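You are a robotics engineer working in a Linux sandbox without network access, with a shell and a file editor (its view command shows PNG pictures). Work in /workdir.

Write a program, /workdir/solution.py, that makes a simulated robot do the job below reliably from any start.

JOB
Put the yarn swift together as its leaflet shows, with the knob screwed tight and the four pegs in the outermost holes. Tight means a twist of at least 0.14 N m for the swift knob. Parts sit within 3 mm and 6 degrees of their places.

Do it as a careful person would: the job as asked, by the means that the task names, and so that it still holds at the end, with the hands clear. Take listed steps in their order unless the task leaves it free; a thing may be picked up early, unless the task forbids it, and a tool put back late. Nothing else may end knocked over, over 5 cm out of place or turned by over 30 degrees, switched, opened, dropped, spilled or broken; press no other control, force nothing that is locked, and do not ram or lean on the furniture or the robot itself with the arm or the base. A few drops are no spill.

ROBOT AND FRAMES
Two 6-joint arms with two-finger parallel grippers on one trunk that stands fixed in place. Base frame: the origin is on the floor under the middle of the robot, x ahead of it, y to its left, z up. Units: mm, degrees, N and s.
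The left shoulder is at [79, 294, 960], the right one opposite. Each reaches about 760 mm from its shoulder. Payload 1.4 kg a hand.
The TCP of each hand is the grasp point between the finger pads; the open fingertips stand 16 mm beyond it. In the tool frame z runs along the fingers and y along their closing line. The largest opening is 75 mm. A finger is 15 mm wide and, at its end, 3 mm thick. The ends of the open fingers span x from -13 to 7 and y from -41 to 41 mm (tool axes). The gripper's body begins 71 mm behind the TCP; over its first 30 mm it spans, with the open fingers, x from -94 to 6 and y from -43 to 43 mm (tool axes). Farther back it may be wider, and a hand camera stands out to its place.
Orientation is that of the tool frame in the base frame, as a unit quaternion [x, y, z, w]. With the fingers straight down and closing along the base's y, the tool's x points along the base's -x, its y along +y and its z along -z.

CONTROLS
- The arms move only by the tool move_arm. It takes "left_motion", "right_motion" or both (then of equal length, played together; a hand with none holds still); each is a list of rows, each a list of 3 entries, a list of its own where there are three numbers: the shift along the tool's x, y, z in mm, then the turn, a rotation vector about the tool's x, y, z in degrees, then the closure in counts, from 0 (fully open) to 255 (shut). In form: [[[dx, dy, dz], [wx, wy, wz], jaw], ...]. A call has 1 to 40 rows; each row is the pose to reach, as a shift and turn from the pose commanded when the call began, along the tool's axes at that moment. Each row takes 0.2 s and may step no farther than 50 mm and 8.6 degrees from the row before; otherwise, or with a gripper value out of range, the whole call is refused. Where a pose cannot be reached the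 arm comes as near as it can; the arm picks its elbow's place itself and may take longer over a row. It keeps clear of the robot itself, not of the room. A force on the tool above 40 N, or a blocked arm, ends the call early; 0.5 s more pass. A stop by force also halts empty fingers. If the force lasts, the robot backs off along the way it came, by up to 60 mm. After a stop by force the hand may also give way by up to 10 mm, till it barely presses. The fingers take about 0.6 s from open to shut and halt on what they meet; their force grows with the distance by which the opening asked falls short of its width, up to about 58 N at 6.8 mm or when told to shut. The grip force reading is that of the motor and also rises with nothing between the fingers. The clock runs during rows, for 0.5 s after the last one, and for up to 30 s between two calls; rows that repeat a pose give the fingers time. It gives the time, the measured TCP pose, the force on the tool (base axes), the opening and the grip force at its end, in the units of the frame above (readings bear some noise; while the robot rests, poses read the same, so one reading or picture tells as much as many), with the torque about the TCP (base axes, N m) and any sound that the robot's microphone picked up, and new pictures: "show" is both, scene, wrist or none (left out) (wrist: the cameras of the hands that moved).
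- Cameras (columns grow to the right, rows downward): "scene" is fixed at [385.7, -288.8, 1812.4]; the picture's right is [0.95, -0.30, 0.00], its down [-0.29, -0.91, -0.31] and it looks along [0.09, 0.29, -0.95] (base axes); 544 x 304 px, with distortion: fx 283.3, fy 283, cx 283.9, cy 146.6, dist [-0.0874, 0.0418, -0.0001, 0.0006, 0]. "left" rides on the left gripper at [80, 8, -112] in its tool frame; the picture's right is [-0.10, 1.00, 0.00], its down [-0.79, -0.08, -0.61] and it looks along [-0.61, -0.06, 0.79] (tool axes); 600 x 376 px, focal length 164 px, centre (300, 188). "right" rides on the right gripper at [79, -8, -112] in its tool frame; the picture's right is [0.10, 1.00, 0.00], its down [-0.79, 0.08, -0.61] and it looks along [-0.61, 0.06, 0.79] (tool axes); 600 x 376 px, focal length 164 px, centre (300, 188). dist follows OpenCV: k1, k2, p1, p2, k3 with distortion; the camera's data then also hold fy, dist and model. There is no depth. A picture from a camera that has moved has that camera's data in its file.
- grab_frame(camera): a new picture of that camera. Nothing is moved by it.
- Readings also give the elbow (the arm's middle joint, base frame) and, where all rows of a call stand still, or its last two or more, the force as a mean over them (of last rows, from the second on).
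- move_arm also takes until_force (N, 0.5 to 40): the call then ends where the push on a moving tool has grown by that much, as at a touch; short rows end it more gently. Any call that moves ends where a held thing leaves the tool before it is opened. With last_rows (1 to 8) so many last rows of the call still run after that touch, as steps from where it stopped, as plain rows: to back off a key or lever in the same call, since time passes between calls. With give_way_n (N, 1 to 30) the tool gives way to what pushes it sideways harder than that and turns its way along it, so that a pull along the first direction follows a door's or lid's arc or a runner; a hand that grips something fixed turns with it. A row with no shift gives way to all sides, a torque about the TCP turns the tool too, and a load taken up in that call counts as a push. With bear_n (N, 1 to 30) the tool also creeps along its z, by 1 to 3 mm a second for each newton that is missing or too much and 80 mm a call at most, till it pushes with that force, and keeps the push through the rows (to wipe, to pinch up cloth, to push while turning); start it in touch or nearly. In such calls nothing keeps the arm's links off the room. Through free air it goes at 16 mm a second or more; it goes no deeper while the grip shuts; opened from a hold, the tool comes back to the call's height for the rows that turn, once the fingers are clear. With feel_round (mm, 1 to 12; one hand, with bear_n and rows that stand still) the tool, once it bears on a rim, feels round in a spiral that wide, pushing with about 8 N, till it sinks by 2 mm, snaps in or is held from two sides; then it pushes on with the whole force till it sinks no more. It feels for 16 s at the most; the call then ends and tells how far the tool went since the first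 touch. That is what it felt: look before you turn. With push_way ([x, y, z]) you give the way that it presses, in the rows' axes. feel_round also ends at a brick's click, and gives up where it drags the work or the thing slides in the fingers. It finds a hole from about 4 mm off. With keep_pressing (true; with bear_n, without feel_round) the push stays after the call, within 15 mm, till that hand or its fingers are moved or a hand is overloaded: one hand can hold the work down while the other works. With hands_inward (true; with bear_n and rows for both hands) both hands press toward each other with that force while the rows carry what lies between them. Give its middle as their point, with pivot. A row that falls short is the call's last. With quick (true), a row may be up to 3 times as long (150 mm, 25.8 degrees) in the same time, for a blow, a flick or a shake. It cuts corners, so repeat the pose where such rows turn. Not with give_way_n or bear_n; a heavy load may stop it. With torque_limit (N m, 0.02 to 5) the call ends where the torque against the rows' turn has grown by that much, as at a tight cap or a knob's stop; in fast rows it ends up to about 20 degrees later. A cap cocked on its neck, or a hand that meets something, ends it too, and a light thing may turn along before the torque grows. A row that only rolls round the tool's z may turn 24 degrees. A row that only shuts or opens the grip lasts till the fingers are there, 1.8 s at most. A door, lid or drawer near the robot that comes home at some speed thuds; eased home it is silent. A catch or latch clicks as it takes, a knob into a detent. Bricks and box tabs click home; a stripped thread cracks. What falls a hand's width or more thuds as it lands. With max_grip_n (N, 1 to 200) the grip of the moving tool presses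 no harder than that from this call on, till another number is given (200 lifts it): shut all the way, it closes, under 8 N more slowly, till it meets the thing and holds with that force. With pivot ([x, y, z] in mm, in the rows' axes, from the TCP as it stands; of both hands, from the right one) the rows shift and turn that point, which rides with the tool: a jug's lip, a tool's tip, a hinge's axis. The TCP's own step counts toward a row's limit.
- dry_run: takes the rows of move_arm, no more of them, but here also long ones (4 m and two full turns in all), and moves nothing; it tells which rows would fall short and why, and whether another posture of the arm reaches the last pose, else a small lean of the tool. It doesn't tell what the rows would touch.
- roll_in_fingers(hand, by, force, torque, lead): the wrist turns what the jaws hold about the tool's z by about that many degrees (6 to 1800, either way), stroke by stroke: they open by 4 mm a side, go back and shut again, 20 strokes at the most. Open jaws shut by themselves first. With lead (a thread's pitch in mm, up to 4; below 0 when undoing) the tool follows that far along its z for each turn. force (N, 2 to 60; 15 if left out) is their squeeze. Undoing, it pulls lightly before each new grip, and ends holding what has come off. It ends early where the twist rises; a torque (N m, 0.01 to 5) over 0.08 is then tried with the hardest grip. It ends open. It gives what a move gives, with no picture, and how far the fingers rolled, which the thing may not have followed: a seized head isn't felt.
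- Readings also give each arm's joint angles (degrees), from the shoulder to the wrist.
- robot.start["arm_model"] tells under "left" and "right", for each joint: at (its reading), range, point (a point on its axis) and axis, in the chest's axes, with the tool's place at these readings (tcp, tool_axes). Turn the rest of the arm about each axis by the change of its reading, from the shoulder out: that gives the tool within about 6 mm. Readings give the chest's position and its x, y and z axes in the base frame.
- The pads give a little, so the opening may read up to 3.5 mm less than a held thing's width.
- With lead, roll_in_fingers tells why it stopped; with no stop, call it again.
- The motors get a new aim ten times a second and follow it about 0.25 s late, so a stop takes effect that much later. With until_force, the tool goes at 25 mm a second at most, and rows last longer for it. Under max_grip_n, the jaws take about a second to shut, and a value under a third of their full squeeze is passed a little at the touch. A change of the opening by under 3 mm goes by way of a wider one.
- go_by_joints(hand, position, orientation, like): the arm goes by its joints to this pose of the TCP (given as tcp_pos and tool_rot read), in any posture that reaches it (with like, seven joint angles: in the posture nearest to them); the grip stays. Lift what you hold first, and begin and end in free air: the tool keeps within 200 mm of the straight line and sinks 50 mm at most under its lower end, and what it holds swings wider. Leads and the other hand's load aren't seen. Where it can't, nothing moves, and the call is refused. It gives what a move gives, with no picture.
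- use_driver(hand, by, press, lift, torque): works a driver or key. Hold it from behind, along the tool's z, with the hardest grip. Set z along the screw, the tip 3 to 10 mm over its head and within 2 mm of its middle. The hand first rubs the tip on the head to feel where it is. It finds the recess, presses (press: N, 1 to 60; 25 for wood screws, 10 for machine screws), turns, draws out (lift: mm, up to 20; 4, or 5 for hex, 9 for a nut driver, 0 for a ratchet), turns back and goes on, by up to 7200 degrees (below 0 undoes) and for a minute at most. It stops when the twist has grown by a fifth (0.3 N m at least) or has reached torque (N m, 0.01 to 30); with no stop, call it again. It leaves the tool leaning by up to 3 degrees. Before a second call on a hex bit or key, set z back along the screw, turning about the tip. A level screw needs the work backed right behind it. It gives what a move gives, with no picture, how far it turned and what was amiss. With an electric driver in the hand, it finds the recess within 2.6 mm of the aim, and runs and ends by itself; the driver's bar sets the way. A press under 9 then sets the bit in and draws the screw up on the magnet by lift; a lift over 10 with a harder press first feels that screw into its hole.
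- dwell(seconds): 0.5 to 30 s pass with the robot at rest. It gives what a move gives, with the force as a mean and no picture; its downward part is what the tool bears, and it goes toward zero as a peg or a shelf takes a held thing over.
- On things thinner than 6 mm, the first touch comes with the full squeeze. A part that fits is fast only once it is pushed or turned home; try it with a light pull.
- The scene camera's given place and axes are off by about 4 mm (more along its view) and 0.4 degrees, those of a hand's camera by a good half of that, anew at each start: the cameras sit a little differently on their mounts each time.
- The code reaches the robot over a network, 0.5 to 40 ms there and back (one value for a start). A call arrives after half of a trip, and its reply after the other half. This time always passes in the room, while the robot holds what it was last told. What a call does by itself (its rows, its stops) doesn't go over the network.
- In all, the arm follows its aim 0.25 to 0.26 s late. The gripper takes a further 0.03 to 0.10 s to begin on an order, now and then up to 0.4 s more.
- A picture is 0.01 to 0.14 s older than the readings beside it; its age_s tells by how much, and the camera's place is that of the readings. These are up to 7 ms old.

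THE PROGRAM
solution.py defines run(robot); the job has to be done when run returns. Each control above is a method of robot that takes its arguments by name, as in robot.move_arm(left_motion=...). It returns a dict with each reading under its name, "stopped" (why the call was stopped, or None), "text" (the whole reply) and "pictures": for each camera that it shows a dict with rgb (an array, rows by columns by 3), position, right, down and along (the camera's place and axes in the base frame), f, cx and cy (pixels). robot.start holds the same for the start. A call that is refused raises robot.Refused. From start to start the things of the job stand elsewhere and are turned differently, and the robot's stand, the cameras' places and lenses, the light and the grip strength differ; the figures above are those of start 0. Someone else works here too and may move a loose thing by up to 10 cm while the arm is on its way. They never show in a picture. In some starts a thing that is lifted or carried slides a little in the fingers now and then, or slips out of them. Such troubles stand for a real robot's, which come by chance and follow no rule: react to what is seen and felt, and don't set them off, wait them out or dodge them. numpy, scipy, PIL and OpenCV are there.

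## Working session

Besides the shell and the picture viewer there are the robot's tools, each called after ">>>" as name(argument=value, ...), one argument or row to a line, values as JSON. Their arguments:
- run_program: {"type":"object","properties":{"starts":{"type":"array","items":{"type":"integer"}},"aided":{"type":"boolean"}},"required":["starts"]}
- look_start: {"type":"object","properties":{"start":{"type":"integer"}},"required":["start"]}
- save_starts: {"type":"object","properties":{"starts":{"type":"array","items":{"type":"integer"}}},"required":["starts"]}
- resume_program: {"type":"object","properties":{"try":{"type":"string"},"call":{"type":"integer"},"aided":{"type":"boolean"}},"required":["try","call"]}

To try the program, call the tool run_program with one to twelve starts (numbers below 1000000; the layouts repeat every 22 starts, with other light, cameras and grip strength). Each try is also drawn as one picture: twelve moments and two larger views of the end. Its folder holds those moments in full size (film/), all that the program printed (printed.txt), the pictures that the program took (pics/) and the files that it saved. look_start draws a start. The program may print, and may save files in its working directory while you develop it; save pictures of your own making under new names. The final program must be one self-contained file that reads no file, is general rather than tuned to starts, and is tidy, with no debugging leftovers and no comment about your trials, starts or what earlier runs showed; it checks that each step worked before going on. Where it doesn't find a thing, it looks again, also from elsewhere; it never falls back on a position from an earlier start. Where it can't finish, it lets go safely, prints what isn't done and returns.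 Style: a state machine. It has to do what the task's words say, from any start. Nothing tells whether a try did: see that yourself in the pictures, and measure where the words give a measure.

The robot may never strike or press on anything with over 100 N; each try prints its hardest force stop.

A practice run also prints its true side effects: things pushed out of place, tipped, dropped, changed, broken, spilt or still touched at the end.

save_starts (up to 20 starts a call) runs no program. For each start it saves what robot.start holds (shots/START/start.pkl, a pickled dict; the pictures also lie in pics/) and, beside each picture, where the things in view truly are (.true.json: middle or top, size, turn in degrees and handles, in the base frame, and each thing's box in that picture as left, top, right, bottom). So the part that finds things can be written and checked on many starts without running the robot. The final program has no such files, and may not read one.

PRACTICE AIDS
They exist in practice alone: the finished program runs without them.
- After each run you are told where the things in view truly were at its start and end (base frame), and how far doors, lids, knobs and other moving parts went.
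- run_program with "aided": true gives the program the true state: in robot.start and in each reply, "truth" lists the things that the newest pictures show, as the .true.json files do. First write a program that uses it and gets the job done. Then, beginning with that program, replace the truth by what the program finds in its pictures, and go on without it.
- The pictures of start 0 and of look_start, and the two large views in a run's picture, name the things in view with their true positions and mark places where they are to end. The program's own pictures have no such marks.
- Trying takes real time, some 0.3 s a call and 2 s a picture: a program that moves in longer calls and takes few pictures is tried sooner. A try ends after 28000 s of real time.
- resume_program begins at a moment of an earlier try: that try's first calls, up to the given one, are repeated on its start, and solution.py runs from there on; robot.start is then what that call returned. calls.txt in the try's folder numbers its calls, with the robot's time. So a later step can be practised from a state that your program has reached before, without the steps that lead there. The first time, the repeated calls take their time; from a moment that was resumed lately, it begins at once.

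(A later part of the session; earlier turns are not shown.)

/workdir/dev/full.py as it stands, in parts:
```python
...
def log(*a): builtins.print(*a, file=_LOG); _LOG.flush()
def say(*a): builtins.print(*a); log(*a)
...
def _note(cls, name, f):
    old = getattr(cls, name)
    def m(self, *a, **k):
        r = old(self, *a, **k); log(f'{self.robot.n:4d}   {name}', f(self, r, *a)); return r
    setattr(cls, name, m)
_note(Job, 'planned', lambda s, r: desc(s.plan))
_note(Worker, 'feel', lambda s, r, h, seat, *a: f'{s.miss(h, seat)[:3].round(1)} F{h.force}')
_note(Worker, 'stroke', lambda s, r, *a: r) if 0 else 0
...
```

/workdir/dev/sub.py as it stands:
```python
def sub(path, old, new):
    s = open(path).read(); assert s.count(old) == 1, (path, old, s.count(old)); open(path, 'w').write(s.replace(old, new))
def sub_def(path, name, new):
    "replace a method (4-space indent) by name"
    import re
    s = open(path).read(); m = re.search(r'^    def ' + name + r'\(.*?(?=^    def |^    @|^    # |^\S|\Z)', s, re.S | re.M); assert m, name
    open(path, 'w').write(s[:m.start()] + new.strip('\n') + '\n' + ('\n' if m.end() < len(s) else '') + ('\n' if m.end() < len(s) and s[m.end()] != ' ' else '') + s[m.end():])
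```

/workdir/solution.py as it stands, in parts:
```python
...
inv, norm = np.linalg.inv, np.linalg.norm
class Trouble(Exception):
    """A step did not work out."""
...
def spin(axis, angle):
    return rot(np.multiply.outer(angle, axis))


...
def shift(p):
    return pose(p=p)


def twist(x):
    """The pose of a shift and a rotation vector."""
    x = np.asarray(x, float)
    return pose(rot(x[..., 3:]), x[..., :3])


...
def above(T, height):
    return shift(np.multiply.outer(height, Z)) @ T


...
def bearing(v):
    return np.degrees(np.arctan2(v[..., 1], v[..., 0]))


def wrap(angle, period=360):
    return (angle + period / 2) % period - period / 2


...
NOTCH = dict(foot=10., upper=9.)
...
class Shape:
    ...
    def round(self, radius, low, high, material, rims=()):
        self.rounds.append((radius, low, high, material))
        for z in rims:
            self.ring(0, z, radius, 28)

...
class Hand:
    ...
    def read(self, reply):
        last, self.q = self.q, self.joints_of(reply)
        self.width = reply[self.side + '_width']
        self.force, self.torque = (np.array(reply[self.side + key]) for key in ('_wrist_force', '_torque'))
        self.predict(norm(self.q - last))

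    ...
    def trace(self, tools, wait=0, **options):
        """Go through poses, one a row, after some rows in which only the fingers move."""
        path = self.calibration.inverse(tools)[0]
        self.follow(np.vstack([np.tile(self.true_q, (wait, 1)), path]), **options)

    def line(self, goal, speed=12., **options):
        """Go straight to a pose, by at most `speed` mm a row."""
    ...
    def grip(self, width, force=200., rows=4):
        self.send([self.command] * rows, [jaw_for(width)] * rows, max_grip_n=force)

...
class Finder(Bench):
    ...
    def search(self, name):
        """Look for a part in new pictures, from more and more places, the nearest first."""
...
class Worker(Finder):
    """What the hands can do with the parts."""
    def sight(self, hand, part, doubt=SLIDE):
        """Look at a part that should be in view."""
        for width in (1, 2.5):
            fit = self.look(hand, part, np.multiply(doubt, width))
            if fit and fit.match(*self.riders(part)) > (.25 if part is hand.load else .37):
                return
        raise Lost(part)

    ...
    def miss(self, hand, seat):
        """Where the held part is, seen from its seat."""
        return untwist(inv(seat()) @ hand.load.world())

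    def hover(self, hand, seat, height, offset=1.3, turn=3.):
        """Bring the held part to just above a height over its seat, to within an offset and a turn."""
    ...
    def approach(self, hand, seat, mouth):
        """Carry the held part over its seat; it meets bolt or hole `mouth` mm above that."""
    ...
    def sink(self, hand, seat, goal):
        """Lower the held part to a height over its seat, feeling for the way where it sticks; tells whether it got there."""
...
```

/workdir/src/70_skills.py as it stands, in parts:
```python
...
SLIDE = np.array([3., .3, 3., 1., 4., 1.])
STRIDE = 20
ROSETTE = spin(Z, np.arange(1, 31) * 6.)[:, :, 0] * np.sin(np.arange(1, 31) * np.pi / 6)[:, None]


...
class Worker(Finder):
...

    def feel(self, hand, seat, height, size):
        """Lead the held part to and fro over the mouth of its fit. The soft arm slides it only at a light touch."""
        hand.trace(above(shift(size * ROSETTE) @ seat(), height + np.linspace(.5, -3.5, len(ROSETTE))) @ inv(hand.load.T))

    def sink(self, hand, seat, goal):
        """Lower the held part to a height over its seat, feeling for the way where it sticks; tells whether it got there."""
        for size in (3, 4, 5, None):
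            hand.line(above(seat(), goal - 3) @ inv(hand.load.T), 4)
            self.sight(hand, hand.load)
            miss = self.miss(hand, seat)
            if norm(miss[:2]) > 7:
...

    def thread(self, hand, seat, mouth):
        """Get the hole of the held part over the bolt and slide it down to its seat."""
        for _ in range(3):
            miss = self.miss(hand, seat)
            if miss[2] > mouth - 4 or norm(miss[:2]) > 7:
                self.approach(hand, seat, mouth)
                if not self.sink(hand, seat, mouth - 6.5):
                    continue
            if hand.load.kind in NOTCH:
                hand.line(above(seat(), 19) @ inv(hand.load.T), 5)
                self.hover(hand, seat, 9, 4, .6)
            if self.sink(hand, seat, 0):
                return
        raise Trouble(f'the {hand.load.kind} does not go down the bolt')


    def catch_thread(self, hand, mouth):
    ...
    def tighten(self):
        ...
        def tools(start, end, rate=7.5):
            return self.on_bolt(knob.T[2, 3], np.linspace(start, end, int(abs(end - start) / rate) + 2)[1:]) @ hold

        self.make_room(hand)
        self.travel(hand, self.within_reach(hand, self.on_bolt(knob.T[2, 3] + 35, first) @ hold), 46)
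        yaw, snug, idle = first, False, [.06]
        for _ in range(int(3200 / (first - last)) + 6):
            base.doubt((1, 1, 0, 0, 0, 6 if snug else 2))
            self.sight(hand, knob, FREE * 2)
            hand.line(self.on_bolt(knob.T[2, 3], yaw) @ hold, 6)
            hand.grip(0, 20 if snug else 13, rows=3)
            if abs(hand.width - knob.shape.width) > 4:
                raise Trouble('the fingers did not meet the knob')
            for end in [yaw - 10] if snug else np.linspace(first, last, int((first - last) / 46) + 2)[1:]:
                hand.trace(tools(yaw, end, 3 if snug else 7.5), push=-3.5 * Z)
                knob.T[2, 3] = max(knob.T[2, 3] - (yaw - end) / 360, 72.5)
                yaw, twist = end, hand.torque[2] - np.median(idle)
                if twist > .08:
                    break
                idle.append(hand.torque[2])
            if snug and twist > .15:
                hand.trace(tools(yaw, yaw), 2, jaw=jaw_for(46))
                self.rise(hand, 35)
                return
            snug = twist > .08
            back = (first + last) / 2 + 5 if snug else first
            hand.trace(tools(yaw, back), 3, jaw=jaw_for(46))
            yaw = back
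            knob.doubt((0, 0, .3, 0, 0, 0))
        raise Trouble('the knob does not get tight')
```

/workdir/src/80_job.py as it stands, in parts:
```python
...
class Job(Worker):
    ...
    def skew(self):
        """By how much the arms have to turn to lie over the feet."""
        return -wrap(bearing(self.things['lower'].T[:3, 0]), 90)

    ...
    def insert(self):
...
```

>>> resume_program(
  try="038_start9",
  call=132,
  aided=true,
)

```text
start 9: the program ran to its end; ended at 815 s after 260 calls; force stops 0; side effects: swift arm is still touched; picture: runs/040_start9/film.png
truly, at the start (base frame, mm): cross foot middle [362.0, -384.0, 757.0], turned -83.0 degrees; nylon spacer middle [459.0, -328.0, 760.0], turned 30.0 degrees; wooden washer middle [350.0, -200.0, 746.0], turned 112.0 degrees; swift arm middle [587.0, -47.0, 758.0], turned -90.0 degrees; swift arm middle [648.0, -107.0, 758.0], turned -90.0 degrees; skein peg middle [472.0, 253.0, 816.0], turned -90.0 degrees; skein peg middle [472.0, 203.0, 816.0], turned -90.0 degrees; skein peg middle [472.0, 153.0, 816.0], turned -90.0 degrees; skein peg middle [472.0, 103.0, 816.0], turned -90.0 degrees; swift knob middle [535.0, -218.0, 759.0], turned -65.0 degrees; swift base middle [472.0, -77.0, 790.0], turned -45.0 degrees; blue parts board middle [522.0, -77.0, 754.0], turned -90.0 degrees
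truly, at the end (base frame, mm): cross foot middle [472.0, -68.0, 759.0], turned 45.0 degrees; nylon spacer middle [472.0, -68.0, 780.0], turned 11.0 degrees; wooden washer middle [350.0, -200.0, 746.0], turned 112.0 degrees; swift arm middle [473.0, -68.0, 800.0], turned -117.0 degrees; swift arm middle [472.0, -67.0, 810.0], turned 153.0 degrees; skein peg middle [473.0, 254.0, 816.0], turned -90.0 degrees; skein peg middle [473.0, 204.0, 816.0], turned -90.0 degrees; skein peg middle [473.0, 154.0, 816.0], turned -90.0 degrees; skein peg middle [473.0, 104.0, 816.0], turned -90.0 degrees; swift knob middle [535.0, -218.0, 759.0], turned -65.0 degrees; swift base middle [472.0, -68.0, 790.0], turned -45.0 degrees; blue parts board middle [523.0, -77.0, 754.0], turned -90.0 degrees; yarn swift leaflet middle [854.0, 15.0, 873.0], turned -99.0 degrees
tip True
143 [0 0] hov[-1.2 1.3 18. ] | [-1.7 2.2 16.3] | [-1.2 -0.3 8.5] | [-1.4 -0.8 8.5] | [-1.4 -0.6 8.7]
156 [2.5 0. ] hov[-0.5 -0. 15.7] | [-1.1 -0.7 8.5] | [-1.5 -0.7 8.6] | [-1.  0.3 8. ] | [-1.4 -0.7 8.7]
169 [0. 2.5] hov[-0.6 1.1 14.4] | [-1.3 1.  0. ] IN
173 [-2.5 0. ] hov[-2.5 0.2 14.4] | [-3.2 -0.3 8.4] | [-3. -0.6 8.7] | [-3.3 -0.1 8.8] | [-2.8 -0.2 8.7]
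186 [ 0. -2.5] hov[-1.1 0.5 13.7] | [-2. -0.  8.7] | [-1.8 -0.1 9.1] | [-1.9 -0.4 8.9] | [-1.8 -0.1 9.2]
199 [2 2] hov[-1.  0.5 15.6] | [-2.4 -0.4 8.2] | [-2.2 -0.6 8.8] | [-2.4 -0.1 8.4] | [-1.2 0.2 3.4]
212 [-2 -2] hov[-1.4 -0.1 13.3] | [-1.4 -0.2 8.5] | [-1.5 0.4 9. ] | [-0.8 0.6 9.1] | [-1.4 0.3 9. ]
225 [0 0] hov[ 0.3 1.6 13.9] | [-0.7 0.3 0.2] IN
229 [0 0] hov[-0.8 0.3 14.4] | [-1.7 -0.1 8.6] | [-0.9 1.  7.7] | [-0.2 0.2 0.8] IN
239 [2.5 0. ] hov[-0.5 0.4 12.4] | [-1.4 -0.7 8.9] | [-1.4 -0.3 9.1] | [-0.6 0.2 1. ] IN
249 [0. 2.5] hov[-0.7 0.7 15.9] | [-0.9 0.  0.7] IN
253 [-2.5 0. ] hov[-1.8 -0.2 15.7] | [-2.6 -0.1 8.5] | [-2.5 0.3 8.9] | [-1.6 0.3 8.9] | [-0.9 1.6 0.1] IN
266 [ 0. -2.5] hov[-0.4 1.1 13.1] | [-1.1 0.4 8.8] | [-1.  0.4 9.1] | [-1.  0.3 9.1] | [-1.2 0.4 9.1]
279 [2 2] hov[-0.1 0.6 15.7] | [-0.3 0.5 9.2] | [-1.  0.2 9. ] | [-0.9 0.6 8.9] | [-0.9 0.9 9.4]
292 [-2 -2] hov[-0.1 1. 12.8] | [-0.6 1.1 9.2] | [-1.2 1.3 9.3] | [-1.1 1.2 9.3] | [-1.  1.2 9.3]
305 [0 0] hov[-0.7 0.9 14.6] | [-0.6 1.1 9.1] | [-0.3 0.9 9.3] | [-0.1 1.  0.5] IN
315 [0 0] hov[-0.  1.1 14.1] | [-0.4 0.8 0.3] IN
319 [2.5 0. ] hov[-0.1 1.3 13.4] | [-0.3 0.5 9.6] | [-0.1 0.9 0.4] IN
326 [0. 2.5] hov[-0.2 1.8 14.1] | [-0.7 0.6 8.9] | [-1.  0.8 9.2] | [-0.8 0.7 9.3] | [-0.8 1.4 8.9]
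341 [-2.5 0. ] hov[-1.  0.8 14.6] | [-1.3 0.9 9. ] | [-1.2 1.2 0. ] IN
348 [ 0. -2.5] hov[-1.1 0.8 13.4] | [-0.7 1.2 9.1] | [-0.6 1.3 0.3] IN
355 [2 2] hov[-0.1 1.9 12.6] | [-0.6 0.7 9.2] | [-0.9 1.1 9.3] | [-0.8 1.1 9.4] | [-0.7 1.1 9.5]
368 [-2 -2] hov[-0.1 0.7 14.1] | [-0.4 1.  9.3] | [-1.2 1.  9.4] | [-1.2 1.1 9.2] | [-1.1 0.9 9.4]
381 [0 0] hov[-0.7 0.7 13.2] | [-0.7 0.5 9. ] | [-0.3 0.8 9.2] | [-0.2 0.9 9.4] | [-0.1 0.8 9.4]
```

```bash
cd /workdir && cat > dev/x22.py <<'EOF'
RESUME = {2: '037_start2/state_155.pkl', 9: '038_start9/state_132.pkl'}
def thread(self, hand, seat0, mouth):
    part = hand.load; rng = np.random.default_rng(2)
    self.approach(hand, seat0, mouth); say('tip', self.sink(hand, seat0, mouth - 6.5))
    a = np.linspace(0, 4 * np.pi, 25)[1:]; env = np.minimum(1, np.minimum(a, a[-1] - a) / 1.5); s, c, z = np.sin(a) * env, np.cos(a) * env, 0 * a
    S = dict(twist=(np.c_[z, z, z, z, z, 6 * np.sin(a)], 3), cone=(np.c_[z, z, z, 2.5 * s, 2.5 * c, z], 4), circle=(np.c_[9 * s, 9 * c, z, z, z, z], 3),
             mix=(np.c_[6 * s, 6 * c, z, 2 * c, 2 * s, 3 * np.sin(a * 1.5)], 3), press=(np.c_[2 * s, 2 * c, z, z, z, z], 12))
    res = {k: [] for k in S}; k = direct = 0
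    while k < 30 and k + direct < 48:
        o = np.array([(2.5, 0, 0), (0, -2.5, 0), (-2.5, 0, 0), (2, 2, 0), (-2, -2, 0), (-2, 2, 0), (0, 0, 0)][(k + direct) % 7])
        seat = lambda: seat0() @ shift(o)
        hand.line(above(seat(), 16) @ inv(part.T), 5); self.hover(hand, seat, 9, 4, .6)
        hand.line(above(seat(), 3) @ inv(part.T), 4)
        self.sight(hand, part); miss = self.miss(hand, seat0)
        if miss[2] < 6: direct += 1; continue
        name = list(S)[k % 5]; k += 1; out = f'{self.robot.n} {name} {miss.round(1)}'
        for rep in (1, 2):
            w, N = S[name]
            hand.trace(above(seat0(), miss[2] + 9) @ twist(w) @ shift(-9 * Z) @ inv(part.T), push=-N * Z, at=seat0()[:3, 3])
            self.sight(hand, part); miss = self.miss(hand, seat0); out += f' | {miss.round(1)}'
            if miss[2] < 6: break
        else: rep = 0
        res[name].append(rep); log('##', out)
    say(res, 'direct', direct)
    raise SystemExit
Worker.thread = thread
_run = run
def run(robot):
    try: _run(robot)
    except SystemExit: pass
EOF
dev/mk dev/head.py dev/full.py dev/x22.py; python -c "import ast;ast.parse(open('solution.py').read())"; head -3 runs/037_start2/calls.txt | cut -c1-100; ls runs/037_start2/*.pkl
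```

```text
1 0.1 s grab_frame
2 3.0 s move_arm
3 7.0 s move_arm
runs/037_start2/replies.pkl
runs/037_start2/state_101.pkl
runs/037_start2/state_111.pkl
runs/037_start2/state_124.pkl
runs/037_start2/state_155.pkl
```

>>> resume_program(
  try="037_start2",
  call=155,
  aided=true,
)

```text
start 2: the program crashed; ended at 286 s after 0 calls; force stops 0; side effects: swift arm is still touched; picture: runs/041_start2/film.png
truly, at the start (base frame, mm): cross foot middle [472.0, -297.0, 759.0], turned -90.0 degrees; nylon spacer middle [470.0, -486.0, 751.0], turned 75.0 degrees; wooden washer middle [407.0, -216.0, 746.0], turned 119.0 degrees; swift arm middle [637.0, 3.0, 758.0], turned -90.0 degrees; swift arm middle [698.0, -57.0, 758.0], turned -90.0 degrees; skein peg middle [522.0, 303.0, 816.0], turned -90.0 degrees; skein peg middle [522.0, 253.0, 816.0], turned -90.0 degrees; skein peg middle [522.0, 203.0, 816.0], turned -90.0 degrees; skein peg middle [522.0, 153.0, 816.0], turned -90.0 degrees; swift knob middle [531.0, -154.0, 759.0], turned 151.0 degrees; swift base middle [522.0, -27.0, 790.0], turned -45.0 degrees; blue parts board middle [572.0, -27.0, 754.0], turned -90.0 degrees
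truly, at the end (base frame, mm): cross foot middle [523.0, -27.0, 759.0], turned -135.0 degrees; nylon spacer middle [523.0, -26.0, 780.0], turned 137.0 degrees; wooden washer middle [407.0, -216.0, 746.0], turned 119.0 degrees; swift arm middle [559.0, -27.0, 778.0], turned -97.0 degrees; swift arm middle [649.0, -57.0, 758.0], turned -108.0 degrees; skein peg middle [522.0, 303.0, 816.0], turned -90.0 degrees; skein peg middle [522.0, 253.0, 816.0], turned -90.0 degrees; skein peg middle [522.0, 203.0, 816.0], turned -90.0 degrees; skein peg middle [522.0, 153.0, 816.0], turned -90.0 degrees; swift knob middle [531.0, -154.0, 759.0], turned 151.0 degrees; blue parts board middle [572.0, -27.0, 754.0], turned -90.0 degrees; swift base middle [523.0, -26.0, 790.0], turned -45.0 degrees; yarn swift leaflet middle [886.0, 32.0, 873.0], turned -79.0 degrees
Traceback (most recent call last):
  File "solution.py", line 2047, in run
    try: _run(robot)
         ~~~~^^^^^^^
  File "solution.py", line 2012, in run
    n = int(path.split('_')[-1].split('.')[0]); robot = Rec(robot, n); b = load_state('/workdir/runs/' + path, robot)
                                                                           ~~~~~~~~~~^^^^^^^^^^^^^^^^^^^^^^^^^^^^^^^^
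  File "solution.py", line 1856, in load_state
    u = _U(open(name, 'rb')); u.robot = robot; return u.load()
                                                      ~~~~~~^^
AttributeError: 'Job' object has no attribute '<lambda>'
```

>>> resume_program(
  try="038_start9",
  call=132,
  aided=true,
)

```text
start 9: the program ran to its end; ended at 666 s after 249 calls; force stops 0; side effects: swift arm is still touched; picture: runs/042_start9/film.png
truly, at the start (base frame, mm): cross foot middle [362.0, -384.0, 757.0], turned -83.0 degrees; nylon spacer middle [459.0, -328.0, 760.0], turned 30.0 degrees; wooden washer middle [350.0, -200.0, 746.0], turned 112.0 degrees; swift arm middle [587.0, -47.0, 758.0], turned -90.0 degrees; swift arm middle [648.0, -107.0, 758.0], turned -90.0 degrees; skein peg middle [472.0, 253.0, 816.0], turned -90.0 degrees; skein peg middle [472.0, 203.0, 816.0], turned -90.0 degrees; skein peg middle [472.0, 153.0, 816.0], turned -90.0 degrees; skein peg middle [472.0, 103.0, 816.0], turned -90.0 degrees; swift knob middle [535.0, -218.0, 759.0], turned -65.0 degrees; swift base middle [472.0, -77.0, 790.0], turned -45.0 degrees; blue parts board middle [522.0, -77.0, 754.0], turned -90.0 degrees
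truly, at the end (base frame, mm): cross foot middle [452.0, -71.0, 759.0], turned 45.0 degrees; nylon spacer middle [452.0, -71.0, 780.0], turned 28.0 degrees; wooden washer middle [350.0, -200.0, 746.0], turned 112.0 degrees; swift arm middle [453.0, -71.0, 800.0], turned -124.0 degrees; swift arm middle [453.0, -70.0, 809.0], turned 146.0 degrees; skein peg middle [472.0, 253.0, 816.0], turned -90.0 degrees; skein peg middle [472.0, 203.0, 816.0], turned -90.0 degrees; skein peg middle [472.0, 153.0, 816.0], turned -90.0 degrees; skein peg middle [472.0, 103.0, 816.0], turned -90.0 degrees; swift knob middle [535.0, -218.0, 759.0], turned -65.0 degrees; swift base middle [452.0, -71.0, 790.0], turned -45.0 degrees; blue parts board middle [522.0, -77.0, 754.0], turned -90.0 degrees; yarn swift leaflet middle [854.0, 15.0, 873.0], turned -99.0 degrees
tip True
{'twist': [0, 2, 1, 0, 1, 1], 'cone': [1, 2, 1, 1, 0, 1], 'circle': [1, 1, 0, 1, 1, 1], 'mix': [1, 2, 1, 0, 1, 1], 'press': [0, 0, 0, 0, 0, 0]} direct 0
```

```bash
cd /workdir; grep '##' runs/042_start9/log.txt | tr -s ' ' | cut -c1-170
```

```text
## 145 twist [-1.3 0.1 8.8 0.3 1.2 -0.7] | [-1. 1. 8.4 0.5 0.4 0.8] | [-1.4 -0.2 8.6 -0.1 0.2 -1. ]
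## 153 cone [-0.9 -0.4 8.6 0.2 0. -0.6] | [-1.6 1. 1.1 -0.2 -0.4 0.3]
## 159 circle [-2.2 -1.3 8.5 -0.3 0.1 0.2] | [-1.2 1.2 0.3 0.2 -1.5 0.2]
## 165 mix [-1.9 -0.3 8.6 -0.6 0.9 -0.3] | [-1.7 0.9 1.3 0. -0.5 1.3]
## 173 press [-2.2 -0.7 8.7 0.4 0.2 -0.1] | [-2.2 -0.2 7.6 -0.7 -1.4 -1.4] | [-2.2 -0.2 7.8 -0.7 -1.1 -0.9]
## 183 twist [-1.6 0.4 8.8 -0.5 0.2 0.3] | [-1.7 -0.4 8.8 -0.2 -0.1 3.3] | [-0.5 1.8 1.3 0.4 -0.3 1.2]
## 191 cone [-1.1 0.9 9. -0.2 0.4 0.3] | [-0.4 1.8 8.7 -0.7 -0.1 -0.5] | [-0.3 2.7 0.7 0.5 -0.5 1. ]
## 199 circle [-0.9 0.9 9.2 -0.1 0.5 -0.4] | [-0.4 2.2 1.2 0.1 -1. 0.1]
## 205 mix [-1. 0.6 9.3 0.5 0.2 0.2] | [-1.9 1. 8.7 -0.3 -0.1 1.9] | [-0.5 2.2 0.6 0.7 -0.5 1.3]
## 213 press [-1.2 0.3 9. -0.2 0.2 0.1] | [-1.4 0.4 8.5 -0.6 -1.1 -0.6] | [-1.2 0.7 8.7 -0.5 -1. -0.1]
## 225 twist [-1.1 0.1 9.2 -0.7 1. -0. ] | [-0.8 1.8 1. 0.4 -0.4 1.2]
## 233 cone [-1.6 0.3 9.1 0.3 -0. 0.3] | [-0.7 2.1 0.7 0.2 -0.3 0.4]
## 239 circle [-2.3 0.2 8.9 -0.7 0.1 0.7] | [-1.7 1.7 8.9 -0.1 -0.2 -1.7] | [-1.6 1.6 8.9 0.3 -0.4 -1.3]
## 247 mix [-0.9 0.4 6.9 0.3 0.4 0.2] | [-0.8 2. 0.1 0.6 -0.9 0.9]
## 253 press [-1.1 0.2 9.2 -0.2 0.8 -0.5] | [-0.7 1.9 8.6 -1.2 -0.8 -0.6] | [-1. 2.4 9. 0.5 -0.3 -0.4]
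## 263 twist [-0.8 1.3 9.3 0.8 0.2 0. ] | [-1.1 0.5 9.1 0.3 0. 2. ] | [-1.3 0.7 9.2 0.1 0.5 1.9]
## 271 cone [-0.9 0.8 9. -0.1 -0.1 0. ] | [-0.5 2.8 1.3 0.1 -0.5 0.5]
## 277 circle [-1.1 1.3 9.2 -0.6 0.7 0.4] | [-0.1 4. 0.3 0.8 -1.3 0.5]
## 285 mix [-0.8 3.2 9.2 0.1 0.3 -1.4] | [-1.8 2.3 9.3 1. -0.5 3.8] | [-1.6 2. 9. 0.3 -0.6 2.6]
## 293 press [-0.8 1.7 9. -0.7 -0. -0.2] | [-0.7 1.9 9. 0.2 0.3 -2.2] | [-0.7 2.1 9.1 0.3 0.4 -1.9]
## 303 twist [-0.5 1.3 9.3 0.1 -0.1 -0.3] | [-0.5 3.3 0.5 0.7 -0.5 1. ]
## 309 cone [-0.9 1.6 9.4 -0.2 0.6 -0.3] | [-0.7 1.8 9.1 -0. 0.3 -0.5] | [-0.6 1.9 9. -0.1 0.2 -1.3]
## 325 circle [-0.7 1.3 9.4 0.9 0.1 0.3] | [-0.2 3.4 2.5 0.7 -1.2 0.5]
## 331 mix [-1.1 1.6 9.2 0.4 -0. 0.3] | [-0.3 3.4 0.5 0.5 -1.2 1.1]
## 339 press [-1. 1.7 18.1 -0.8 0.9 -0.8] | [-1.1 2.1 17.2 0.1 0.2 -3.8] | [-0.8 1.8 17.1 0.2 0.3 -4.4]
## 349 twist [-1.5 -0.2 9. 0.2 -0.1 0.2] | [-0.5 2.9 0.8 0.4 -0.8 1.3]
## 355 cone [-2.6 1.2 9. -0.4 0. 0. ] | [-0.6 2.8 1. 0.8 -0.9 0.4]
## 361 circle [-1.1 0.9 9.2 0. 0.2 -0. ] | [-0.6 2.5 3.2 0.3 -0.8 0.3]
## 369 mix [-1.2 1. 9. -0.4 0.5 -0.2] | [-0.7 2.5 0.2 0.6 -0.9 1.1]
## 377 press [-1.2 0.6 9.3 0.2 0.3 0.2] | [-1. 1.1 8.8 -0.7 0.8 -3.2] | [-1.2 1.4 8.8 -0.3 0.5 -1.7]
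```

```bash
cd /workdir && cat > dev/t35.py <<'EOF'
import pickle, sys, numpy as np
out=[]
with open(sys.argv[1]+'/replies.pkl','rb') as f:
    try:
        while True: out.append(pickle.load(f))
    except EOFError: pass
for n,name,kw,r in out:
    if not int(sys.argv[2])<=n<=int(sys.argv[3]): continue
    T={t['name']:t for t in r.get('truth') or []}
    if name=='grab_frame': print(n,[(k[-5:],T[k]['yaw'],T[k]['centre'][2]) for k in ('swift knob','swift base','cross foot','swift arm') if k in T])
    else: print(n,{k:v for k,v in kw.items() if 'motion' not in k},[(r[s+'_torque'],r[s+'_grip_force'],r[s+'_width'],r[s+'_joint angles'][-1]) for s in ('left','right') if s+'_motion' in kw])
EOF
python dev/t35.py runs/038_start9 339 356; python dev/t35.py runs/033_start1 308 326
```

```text
339 [(' knob', 81.0, 832.0), (' base', -47.0, 790.0), (' foot', 44.0, 759.0), ('t arm', 168.0, 800.0)]
340 {} [([-0.02, -0.04, -0.02], 0.0, 45.1, -94.1)]
341 {'max_grip_n': 13} [([0.0, 0.01, -0.05], 13.6, 31.3, -94.1)]
342 {} [([0.03, 0.15, 0.06], 13.6, 31.3, -48.7)]
343 {} [([-0.02, 0.13, 0.09], 13.2, 31.3, -5.2)]
344 {} [([-0.01, 0.03, 0.23], 11.0, 30.7, 37.6)]
345 {} [([-0.07, 0.02, -0.04], 0.0, 45.8, -9.4)]
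346 [(' knob', -30.0, 832.0), (' base', -48.0, 790.0), (' foot', 43.0, 759.0), ('t arm', 168.0, 800.0)]
347 {} [([-0.01, -0.02, -0.03], 0.0, 45.8, -9.7)]
348 {'max_grip_n': 20} [([0.05, 0.0, -0.02], 17.2, 31.3, -9.8)]
349 {} [([0.06, -0.01, 0.23], 16.6, 31.3, -1.6)]
350 {} [([0.0, 0.0, 0.01], 0.1, 45.1, 0.3)]
351 {} [([0.01, -0.04, 0.03], 0.2, 45.1, 0.2)]
352 {} [([-0.04, 0.02, -0.01], 0.0, 45.1, -21.5)]
353 {} [([-0.03, 0.04, -0.04], 0.1, 29.6, 25.8)]
354 [(' knob', -30.0, 832.0), (' base', -48.0, 790.0), (' foot', 43.0, 759.0), ('t arm', 168.0, 800.0)]
355 {} [([0.04, 0.04, 0.02], 0.0, 29.6, 25.8)]
356 [(' knob', -30.0, 832.0), (' base', -48.0, 790.0), (' foot', 43.0, 759.0), ('t arm', 168.0, 800.0)]
308 {} [([0.02, -0.05, 0.02], 15.2, 30.6, 92.0)]
309 {} [([-0.06, -0.07, -0.05], 0.1, 45.7, -86.0)]
310 [(' knob', -23.0, 832.0), (' base', -47.0, 790.0), (' foot', 44.0, 759.0), ('t arm', -166.0, 800.0)]
311 {} [([-0.01, 0.03, -0.02], 0.1, 45.7, -86.2)]
312 {'max_grip_n': 13} [([-0.01, -0.04, -0.05], 14.6, 30.6, -86.5)]
313 {} [([-0.04, 0.15, 0.04], 14.7, 30.6, -41.1)]
314 {} [([-0.05, 0.04, 0.02], 14.1, 30.6, 2.5)]
315 {} [([0.04, -0.05, 0.21], 14.0, 30.6, 45.6)]
316 {} [([0.0, 0.01, -0.11], 0.0, 45.7, -2.2)]
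317 [(' knob', -157.0, 832.0), (' base', -47.0, 790.0), (' foot', 44.0, 759.0), ('t arm', -166.0, 800.0)]
318 {} [([-0.02, -0.01, -0.02], 0.1, 45.7, -2.2)]
319 {'max_grip_n': 20} [([0.0, -0.03, -0.04], 16.3, 31.3, -2.3)]
320 {} [([0.01, 0.11, 0.26], 16.8, 31.3, 5.9)]
321 {} [([-0.01, 0.0, 0.01], 0.1, 45.4, 7.7)]
322 {} [([-0.01, -0.03, -0.02], 0.1, 45.4, 7.6)]
323 {} [([-0.02, 0.0, -0.02], 0.0, 45.4, -20.1)]
324 {} [([0.05, 0.01, -0.01], 0.1, 29.5, 12.5)]
325 [(' knob', -163.0, 832.0), (' base', -47.0, 790.0), (' foot', 44.0, 759.0), ('t arm', -166.0, 800.0)]
326 {} [([0.03, 0.01, -0.01], 0.0, 29.5, 12.5)]
```

```bash
cd /workdir && python - <<'EOF'
import sys; sys.path.insert(0, 'dev')
from sub import *
f = 'src/70_skills.py'
sub_def(f, 'feel', '''
    def feel(self, hand, seat, height, size):
        """Lead the held part to and fro over the bolt's tip, with so light a touch that it slides."""
        hand.trace(above(shift(size * ROSETTE) @ seat(), height + np.linspace(.5, -3.5, len(ROSETTE))) @ inv(hand.load.T))

    def wiggle(self, hand, seat, height, size):
        """Press the held part down and work it round the bolt, rocking it as it goes."""
        way = twist(CIRCLES @ [(size + 4, 0, 0, 0, 2, 0), (0, size + 4, 0, 2, 0, 0)])
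        hand.trace(above(seat(), height + 9) @ way @ shift(-9 * Z) @ inv(hand.load.T), push=-3 * Z, at=seat()[:3, 3])
''')
sub_def(f, 'sink', '''
    def sink(self, hand, seat, goal, search, *sizes):
        """Lower the held part to a height over its seat, searching where it sticks; tells whether it got there."""
        for size in (*sizes, None):
            hand.line(above(seat(), goal - 3) @ inv(hand.load.T), 4)
            self.sight(hand, hand.load)
            miss = self.miss(hand, seat)
            if norm(miss[:2]) > 7:
                break
            if miss[2] < goal + 2.5:
                return True
            if size:
                search(hand, seat, miss[2], size)
        return False
''')
sub_def(f, 'thread', '''
    def thread(self, hand, seat, mouth):
        """Get the hole of the held part over the bolt and slide it down to its seat."""
        for _ in range(4):
            miss = self.miss(hand, seat)
            if miss[2] > mouth - 4 or norm(miss[:2]) > 7:
                self.approach(hand, seat, mouth)
                if not self.sink(hand, seat, mouth - 6.5, self.feel, 3, 4):
                    continue
            if hand.load.kind in NOTCH:
                hand.line(above(seat(), 21) @ inv(hand.load.T), 5)
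                self.hover(hand, seat, 10, 4, .6)
            if self.sink(hand, seat, 0, self.wiggle, 3, 5):
                return
        raise Trouble(f'the {hand.load.kind} does not go down the bolt')
''')
sub(f, "STRIDE = 20\n", "STRIDE = 20\nCIRCLES = spin(Z, np.arange(1, 25) * 30.)[:, :2, 0] * np.interp(range(24), (-1, 2, 20, 23), (0, 1, 1, 0))[:, None]\n")
sub(f, """            hand.grip(0, 20 if snug else 13, rows=3)""", """            hand.grip(0, 26 if snug else 13, rows=3)""")
sub(f, """            for end in [yaw - 10] if snug else np.linspace(first, last, int((first - last) / 46) + 2)[1:]:
                hand.trace(tools(yaw, end, 3 if snug else 7.5), push=-3.5 * Z)
                knob.T[2, 3] = max(knob.T[2, 3] - (yaw - end) / 360, 72.5)
                yaw, twist = end, hand.torque[2] - np.median(idle)
                if twist > .08:
                    break
                idle.append(hand.torque[2])
            if snug and twist > .15:""", """            for end in yaw - np.array([8, 14, 20]) if snug else np.linspace(first, last, int((first - last) / 46) + 2)[1:]:
                hand.trace(tools(yaw, end, 3 if snug else 7.5), push=-(5 if snug else 3.5) * Z)
                knob.T[2, 3] = max(knob.T[2, 3] - (yaw - end) / 360, 72.5)
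                yaw, torque = end, hand.torque[2] - np.median(idle)
                if torque > (.2 if snug else .08):
                    break
                idle += [] if snug else [hand.torque[2]]
            if snug and torque > .16:""")
sub(f, "            snug = twist > .08\n            back = (first + last) / 2 + 5 if snug else first", "            snug = torque > .08\n            back = (first + last) / 2 + 10 if snug else first")
sub('src/80_job.py', """        return -wrap(bearing(self.things['lower'].T[:3, 0]), 90)""", """        lower, upper = self.things['lower'], self.things['upper']
        play = wrap(bearing(upper.T[:3, 0]), 90) if upper.parent is lower else 0
        return -wrap(bearing(lower.T[:3, 0]) + play / 2, 90)""")
sub('dev/full.py', "_note(Worker, 'feel',", "_note(Worker, 'wiggle', lambda s, r, h, seat, *a: f'{s.miss(h, seat)[:3].round(1)} F{h.force}')\n_note(Worker, 'feel',")
EOF
cat > dev/lg <<'EOF'
#!/bin/bash
# condensed log: state lines with the kinds of calls between them
python - "$@" <<'PY'
import sys,glob,re,itertools
for a in sys.argv[1:]:
  for p in sorted(glob.glob(f'/workdir/runs/{a}*/log.txt')):
    print(p.split('/')[-2]); cur=None; out=[]
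    for l in open(p):
        w=l.split()
        if l.startswith('=='): out.append([f"{w[1]} {w[2]} {w[3]} {w[4]}:",[]])
        elif l.startswith('!!') or l.startswith('END') or l.startswith('board'): out.append([l.strip()[:150],[]])
        elif len(w)>2 and out:
            k=w[2] if w[1] in 'lr' else w[1]
            if k=='planned': k='('+' '.join(w[3:]).replace(' ','')[:28]+')' if w[2]!='NONE' else 'NONE'
            if 'FAIL' in w: k+='FAIL'
            if k=='twist': k='tw'
            if k!='find' and k!='overlook' and k!='verify': out[-1][1].append(k)
    line=''
    for h,ks in out:
        s=' '.join(k+(str(n) if n>1 else '') for k,n in ((k,len(list(g))) for k,g in itertools.groupby(ks)))
        if 'screw_down' in h: s=f"{ks.count('tighten')} strokes"
        if ' verify ' in h and not s: continue
        if ' insert ' in h: line+=' >'+h.split()[0]+' '+s; continue
        if line: print(line)
        line=h+' '+s
    print(line)
PY
EOF
chmod +x dev/lg; dev/mk dev/head.py dev/full.py; python -c "import ast;ast.parse(open('solution.py').read())"
```

```text
(no output)
```

>>> run_program(
  starts=[3,21,17,4],
)

```text
start 3: the program ran to its end; ended at 756 s after 427 calls; force stops 0; side effects: none; picture: runs/043_start3/film.png
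truly, at the start (base frame, mm): cross foot middle [458.0, -543.0, 757.0], turned -151.0 degrees; nylon spacer middle [355.0, -417.0, 755.0], turned -82.0 degrees; wooden washer middle [421.0, -265.0, 755.0], turned 82.0 degrees; swift arm middle [587.0, -97.0, 758.0], turned -90.0 degrees; swift arm middle [648.0, -157.0, 758.0], turned -90.0 degrees; skein peg middle [472.0, 203.0, 816.0], turned -90.0 degrees; skein peg middle [472.0, 153.0, 816.0], turned -90.0 degrees; skein peg middle [472.0, 103.0, 816.0], turned -90.0 degrees; skein peg middle [472.0, 53.0, 816.0], turned -90.0 degrees; swift knob middle [565.0, -433.0, 759.0], turned -147.0 degrees
truly, at the end (base frame, mm): cross foot middle [462.0, -127.0, 759.0], turned -137.0 degrees; nylon spacer middle [461.0, -127.0, 780.0], turned -94.0 degrees; wooden washer middle [462.0, -127.0, 815.0], turned 48.0 degrees; swift arm middle [461.0, -127.0, 800.0], turned -135.0 degrees; swift arm middle [461.0, -127.0, 800.0], turned 133.0 degrees; skein peg middle [603.0, 14.0, 856.0], turned -150.0 degrees; skein peg middle [319.0, -267.0, 856.0], turned 165.0 degrees; skein peg middle [599.0, -272.0, 856.0], turned -137.0 degrees; skein peg middle [323.0, 18.0, 856.0], turned -167.0 degrees; swift knob middle [462.0, -127.0, 832.0], turned -88.0 degrees
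truly, parts that move: cream kit box right side turns from 90 (shut) to 0 (open) degrees: 0 at the start, 0 to 0 on the way, 0 at the end
END [] {} real 1201 cpu 65

start 21: the program ran to its end; ended at 796 s after 456 calls; force stops 0; side effects: none; picture: runs/043_start21/film.png
truly, at the start (base frame, mm): cross foot middle [386.0, -209.0, 759.0], turned -92.0 degrees; nylon spacer middle [559.0, -256.0, 760.0], turned -149.0 degrees; wooden washer middle [600.0, -344.0, 755.0], turned 143.0 degrees; swift arm middle [587.0, 53.0, 758.0], turned -90.0 degrees; swift arm middle [648.0, -7.0, 758.0], turned -90.0 degrees; skein peg middle [472.0, 353.0, 816.0], turned -90.0 degrees; skein peg middle [472.0, 303.0, 816.0], turned -90.0 degrees; skein peg middle [472.0, 253.0, 816.0], turned -90.0 degrees; skein peg middle [472.0, 203.0, 816.0], turned -90.0 degrees; swift knob middle [481.0, -388.0, 755.0], turned 40.0 degrees; swift base middle [472.0, 23.0, 790.0], turned -45.0 degrees; blue parts board middle [522.0, 23.0, 754.0], turned -90.0 degrees
truly, at the end (base frame, mm): cross foot middle [473.0, 24.0, 759.0], turned -136.0 degrees; nylon spacer middle [473.0, 24.0, 780.0], turned -131.0 degrees; wooden washer middle [473.0, 24.0, 815.0], turned 159.0 degrees; swift arm middle [474.0, 24.0, 800.0], turned -134.0 degrees; swift arm middle [474.0, 24.0, 800.0], turned 135.0 degrees; skein peg middle [615.0, -117.0, 856.0], turned 166.0 degrees; skein peg middle [335.0, -120.0, 856.0], turned 151.0 degrees; skein peg middle [332.0, 165.0, 856.0], turned -151.0 degrees; skein peg middle [613.0, 168.0, 856.0], turned -166.0 degrees; swift knob middle [473.0, 24.0, 832.0], turned 119.0 degrees
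!! 45 spacer/fetch: the spacer lies elsewhere ['pick']
!! 48 spacer/fetch: the spacer is not where it was ['pick', 'sight']
END [] {'spacer': 2} real 1236 cpu 69

start 17: the program ran to its end; ended at 781 s after 429 calls; force stops 0; side effects: none; picture: runs/043_start17/film.png
truly, at the start (base frame, mm): cross foot middle [476.0, -322.0, 759.0], turned -111.0 degrees; nylon spacer middle [355.0, -234.0, 755.0], turned 34.0 degrees; wooden washer middle [715.0, -241.0, 746.0], turned -66.0 degrees; swift arm middle [587.0, -47.0, 758.0], turned -90.0 degrees; swift arm middle [648.0, -107.0, 758.0], turned -90.0 degrees; skein peg middle [472.0, 253.0, 816.0], turned -90.0 degrees; skein peg middle [472.0, 203.0, 816.0], turned -90.0 degrees; skein peg middle [472.0, 153.0, 816.0], turned -90.0 degrees; skein peg middle [472.0, 103.0, 816.0], turned -90.0 degrees; swift knob middle [577.0, -431.0, 759.0], turned 43.0 degrees; swift base middle [472.0, -77.0, 790.0], turned -45.0 degrees; blue parts board middle [522.0, -77.0, 754.0], turned -90.0 degrees
truly, at the end (base frame, mm): cross foot middle [463.0, -80.0, 759.0], turned -140.0 degrees; nylon spacer middle [462.0, -80.0, 780.0], turned 87.0 degrees; wooden washer middle [463.0, -80.0, 815.0], turned -50.0 degrees; swift arm middle [463.0, -79.0, 800.0], turned -141.0 degrees; swift arm middle [463.0, -79.0, 800.0], turned 128.0 degrees; skein peg middle [586.0, -236.0, 856.0], turned -109.0 degrees; skein peg middle [308.0, -206.0, 856.0], turned -38.0 degrees; skein peg middle [618.0, 47.0, 856.0], turned 156.0 degrees; skein peg middle [340.0, 78.0, 856.0], turned -131.0 degrees; swift knob middle [463.0, -80.0, 832.0], turned 104.0 degrees
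truly, parts that move: cream kit box right back ear turns from 90 (shut) to 0 (open) degrees: 0 at the start, 0 to 0 on the way, 0 at the end; cream kit box right side turns from 90 (shut) to 0 (open) degrees: 0 at the start, 0 to 0 on the way, 0 at the end; cream kit box right front ear turns from 90 (shut) to 0 (open) degrees: -0 at the start, -0 to -0 on the way, -0 at the end
END [] {} real 1230 cpu 65

start 4: the program ran to its end; ended at 804 s after 444 calls; force stops 0; side effects: none; picture: runs/043_start4/film.png
truly, at the start (base frame, mm): cross foot middle [422.0, -347.0, 759.0], turned -90.0 degrees; nylon spacer middle [582.0, -388.0, 760.0], turned -171.0 degrees; wooden washer middle [495.0, -312.0, 755.0], turned -18.0 degrees; swift arm middle [587.0, -47.0, 758.0], turned -90.0 degrees; swift arm middle [648.0, -107.0, 758.0], turned -90.0 degrees; skein peg middle [472.0, 253.0, 816.0], turned -90.0 degrees; skein peg middle [472.0, 203.0, 816.0], turned -90.0 degrees; skein peg middle [472.0, 153.0, 816.0], turned -90.0 degrees; skein peg middle [472.0, 103.0, 816.0], turned -90.0 degrees; swift knob middle [496.0, -246.0, 759.0], turned 152.0 degrees
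truly, at the end (base frame, mm): cross foot middle [458.0, -78.0, 759.0], turned 33.0 degrees; nylon spacer middle [458.0, -78.0, 780.0], turned -141.0 degrees; wooden washer middle [458.0, -78.0, 815.0], turned 10.0 degrees; swift arm middle [459.0, -78.0, 800.0], turned -151.0 degrees; swift arm middle [459.0, -78.0, 800.0], turned 120.0 degrees; skein peg middle [560.0, -250.0, 856.0], turned -137.0 degrees; skein peg middle [284.0, -176.0, 856.0], turned 176.0 degrees; skein peg middle [633.0, 20.0, 856.0], turned 131.0 degrees; skein peg middle [357.0, 95.0, 856.0], turned 132.0 degrees; swift knob middle [458.0, -78.0, 832.0], turned 164.0 degrees
!! 423 inspection/inspect: the arms do not lie over the feet []
END [] {'inspection': 1} real 1278 cpu 67
```

```bash
cd /workdir && cp -r src /tmp/src_043 && dev/lg 043 | cut -c1-210; for s in 3 21 17 4; do grep twist runs/043_start$s/log.txt | tail -5 | awk '{printf "%s ", $3}'; echo; done
```

```text
043_start17
0 t0 begin survey: 
board [ 8. -9.] -0.5 (spacer 16) 
13 t24.0 fetch foot: (rc0.9off-37z19pitch20roll0se) pick5 >23 hover2 sink hover2 sink
39 t67.2 fetch spacer: (rc0.5off-3z19pitch24roll0sea) pick4 >47 hover5 sink2
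66 t105.3 fetch lower: (rc2.6off25z20pitch40roll-3se) pick4 >74 hover3 sink2
88 t143.5 fetch upper: (rc9.5off39z25pitch38roll-15s)
88 t143.5 bring_in_reach upper: NONE (rc9.5off39z25pitch38roll-15s) NONE pull10
107 t173.6 fetch upper: (rc2.7off-29z20pitch40roll-3s) pick5 >118 hover2 sink hover3 sink wiggle sink
139 t226.3 fetch washer: (rc2.5off-6z19pitch42roll0sea) pick5 >149 hover2 sink2 wiggle sink
164 t268.0 fetch knob: (rc0.4off-3z19pitch24roll0sea) pick5 >174 hover2 height3
189 t304.0 screw_down tightening: 13 strokes
292 t542.8 fetch peg1: (lc0.2off-0z90pitch35roll0sea) pick5 >303 hover5 depth2
322 t586.4 fetch peg2: (lc0.2off0z90pitch35roll0seat) pick5 >332 hover2 depth2
345 t621.1 fetch peg3: (rc1.3off1z90pitch50roll0seat) pick5 >357 hover2 depth2
371 t672.1 fetch peg4: (rc2.5off1z90pitch55roll0seat) pick5 >381 hover3 depth2
396 t709.7 inspect inspection: turn_arms8
428 t776.5 withdraw inspection: 
END [] {} real 1230 cpu 65 
043_start21
0 t0 begin survey: 
board [ 0. -7.] 0.2 (knob 21) 
13 t24.7 fetch foot: (rc1.0off-37z19pitch20roll0se) pick4 >21 hover5 sink hover2 sink
43 t70.9 fetch spacer: (rc0.4off-3z19pitch24roll0sea) pick
!! 45 spacer/fetch: the spacer lies elsewhere ['pick'] 
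45 t76.1 recover spacer: 
45 t76.1 fetch spacer: (rc0.4off-3z19pitch24roll0sea) pick2
!! 48 spacer/fetch: the spacer is not where it was ['pick', 'sight'] 
48 t78.5 recover spacer: 
57 t91.8 fetch spacer: (rc0.4off-3z19pitch24roll0sea) pick5 >67 hover5 sink2
85 t128.4 fetch lower: (lc3.2off15z21pitch40roll6sea) pick4 >94 hover5 sink feel sink2
116 t180.8 fetch upper: (rc13.6off51z26pitch38roll-18)
116 t180.8 bring_in_reach upper: NONE2 pull10
136 t217.0 fetch upper: (rc3.4off66z21pitch30roll-3se) pick5 >147 hover4 sink hover sink
165 t263.7 fetch washer: (rc0.6off-4z19pitch30roll0sea) pick4 >173 hover4 sink2
189 t296.0 fetch knob: (rc0.4off-2z19pitch24roll0sea) pick4 >197 hover5 height3 hover5 height6
242 t377.3 screw_down tightening: 13 strokes
345 t617.3 fetch peg1: (lc0.2off0z90pitch35roll0seat) pick4 >353 hover3 depth2
368 t650.2 fetch peg2: (lc0.3off0z90pitch35roll0seat) pick4 >376 hover2 depth2
389 t681.9 fetch peg3: (lc0.6off1z90pitch40roll0seat) pick4 >397 hover3 depth2
413 t719.8 fetch peg4: (lc2.7off1z89pitch60roll0seat) pick4 >421 hover3 depth2
436 t756.5 inspect inspection: turn_arms4
455 t791.2 withdraw inspection: 
END [] {'spacer': 2} real 1236 cpu 69 
043_start3
0 t0 begin survey: 
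board [-2.  1.] 0.3 (foot 5) (spacer 16) 
13 t22.6 fetch foot: (rc0.9off-37z19pitch20roll0se) pick5 >23 hover5 sink hover2 sink wiggle sink
48 t80.1 fetch spacer: (rc0.4off-3z19pitch24roll0sea) pick5 >58 hover2 sink2
70 t112.6 fetch lower: (rc2.0off24z21pitch30roll-3se) pick5 >80 hover3 sink2
94 t147.9 fetch upper: (rc8.5off38z25pitch29roll-15s)
94 t147.9 bring_in_reach upper: NONE2 pull10
112 t175.6 fetch upper: (rc1.8off-30z21pitch30roll-3s) pick5 >123 hover3 sink hover sink wiggle sink wiggle sink
145 t235.7 fetch washer: NONE
145 t235.7 bring_in_reach washer: (rc0.3off-2z19pitch24roll0sea) turn_arms4
155 t253.9 fetch washer: (rc0.3off-2z19pitch24roll0sea) pick4 >163 hover2 sink2
175 t280.7 fetch knob: (rc0.3off-3z19pitch24roll0sea) pick5 >185 hover5 height3
206 t320.0 screw_down tightening: 13 strokes
308 t554.7 fetch peg1: (lc0.2off-0z90pitch35roll0sea) pick5 >319 hover2 depth2
332 t595.4 fetch peg2: (rc0.5off1z90pitch40roll0seat) pick5 >343 hover4 depth2
360 t640.0 fetch peg3: (rc0.7off1z90pitch40roll0seat) pick5 >370 hover2 depth2
383 t676.6 fetch peg4: (lc0.8off1z90pitch45roll0seat) pick4 >392 hover2 depth2
405 t712.2 inspect inspection: turn_arms4
426 t751.1 withdraw inspection: 
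END [] {} real 1201 cpu 65 
043_start4
0 t0 begin survey: 
board [5. 7.] 0.2 
12 t21.1 fetch foot: (rc1.0off-37z19pitch20roll0se) pick4 >20 hover2 sink hover3 sink
39 t71.8 fetch spacer: (rc0.4off-3z19pitch24roll0sea) pick5 >49 hover4 sink2
65 t108.4 fetch lower: (rc2.8off25z20pitch40roll-3se) pick5 >76 hover4 sink2
92 t151.3 fetch upper: (rc9.7off39z25pitch38roll-15s)
92 t151.3 bring_in_reach upper: NONE2 pull10
112 t183.7 fetch upper: (rc2.7off-29z20pitch40roll-3s) pick5 >124 hover3 sink hover2 sink wiggle sink wiggle sink
148 t246.9 fetch washer: (rc0.2off-3z19pitch24roll0sea) pick5 >159 hover5 sink2
178 t284.2 fetch knob: (rc0.2off-3z19pitch24roll0sea) pick5 >188 hover3 height3
205 t319.5 screw_down tightening: 13 strokes
308 t557.7 fetch peg1: (lc0.2off-0z90pitch35roll0sea) pick4 >317 hover3 depth2
332 t599.3 fetch peg2: (lc0.3off0z90pitch35roll0seat) pick4 >340 hover2 depth2
353 t633.9 fetch peg3: (rc1.4off1z90pitch50roll0seat) pick5 >365 hover2 depth2
378 t680.1 fetch peg4: (rc2.7off1z89pitch60roll0seat) pick5 >388 hover3 depth2
403 t719.0 inspect inspection: turn_arms4
!! 423 inspection/inspect: the arms do not lie over the feet [] 
423 t760.5 recover inspection: 
423 t760.5 inspect inspection: turn_arms4
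443 t799.7 withdraw inspection: 
END [] {'inspection': 1} real 1278 cpu 67 
0.09 0.11 0.3 -0.01 0.33 
0.01 0.08 0.24 0.04 0.44 
0.07 0.27 -0.02 0.24 0.61 
0.14 0.3 -0.01 0.2 0.34 
```

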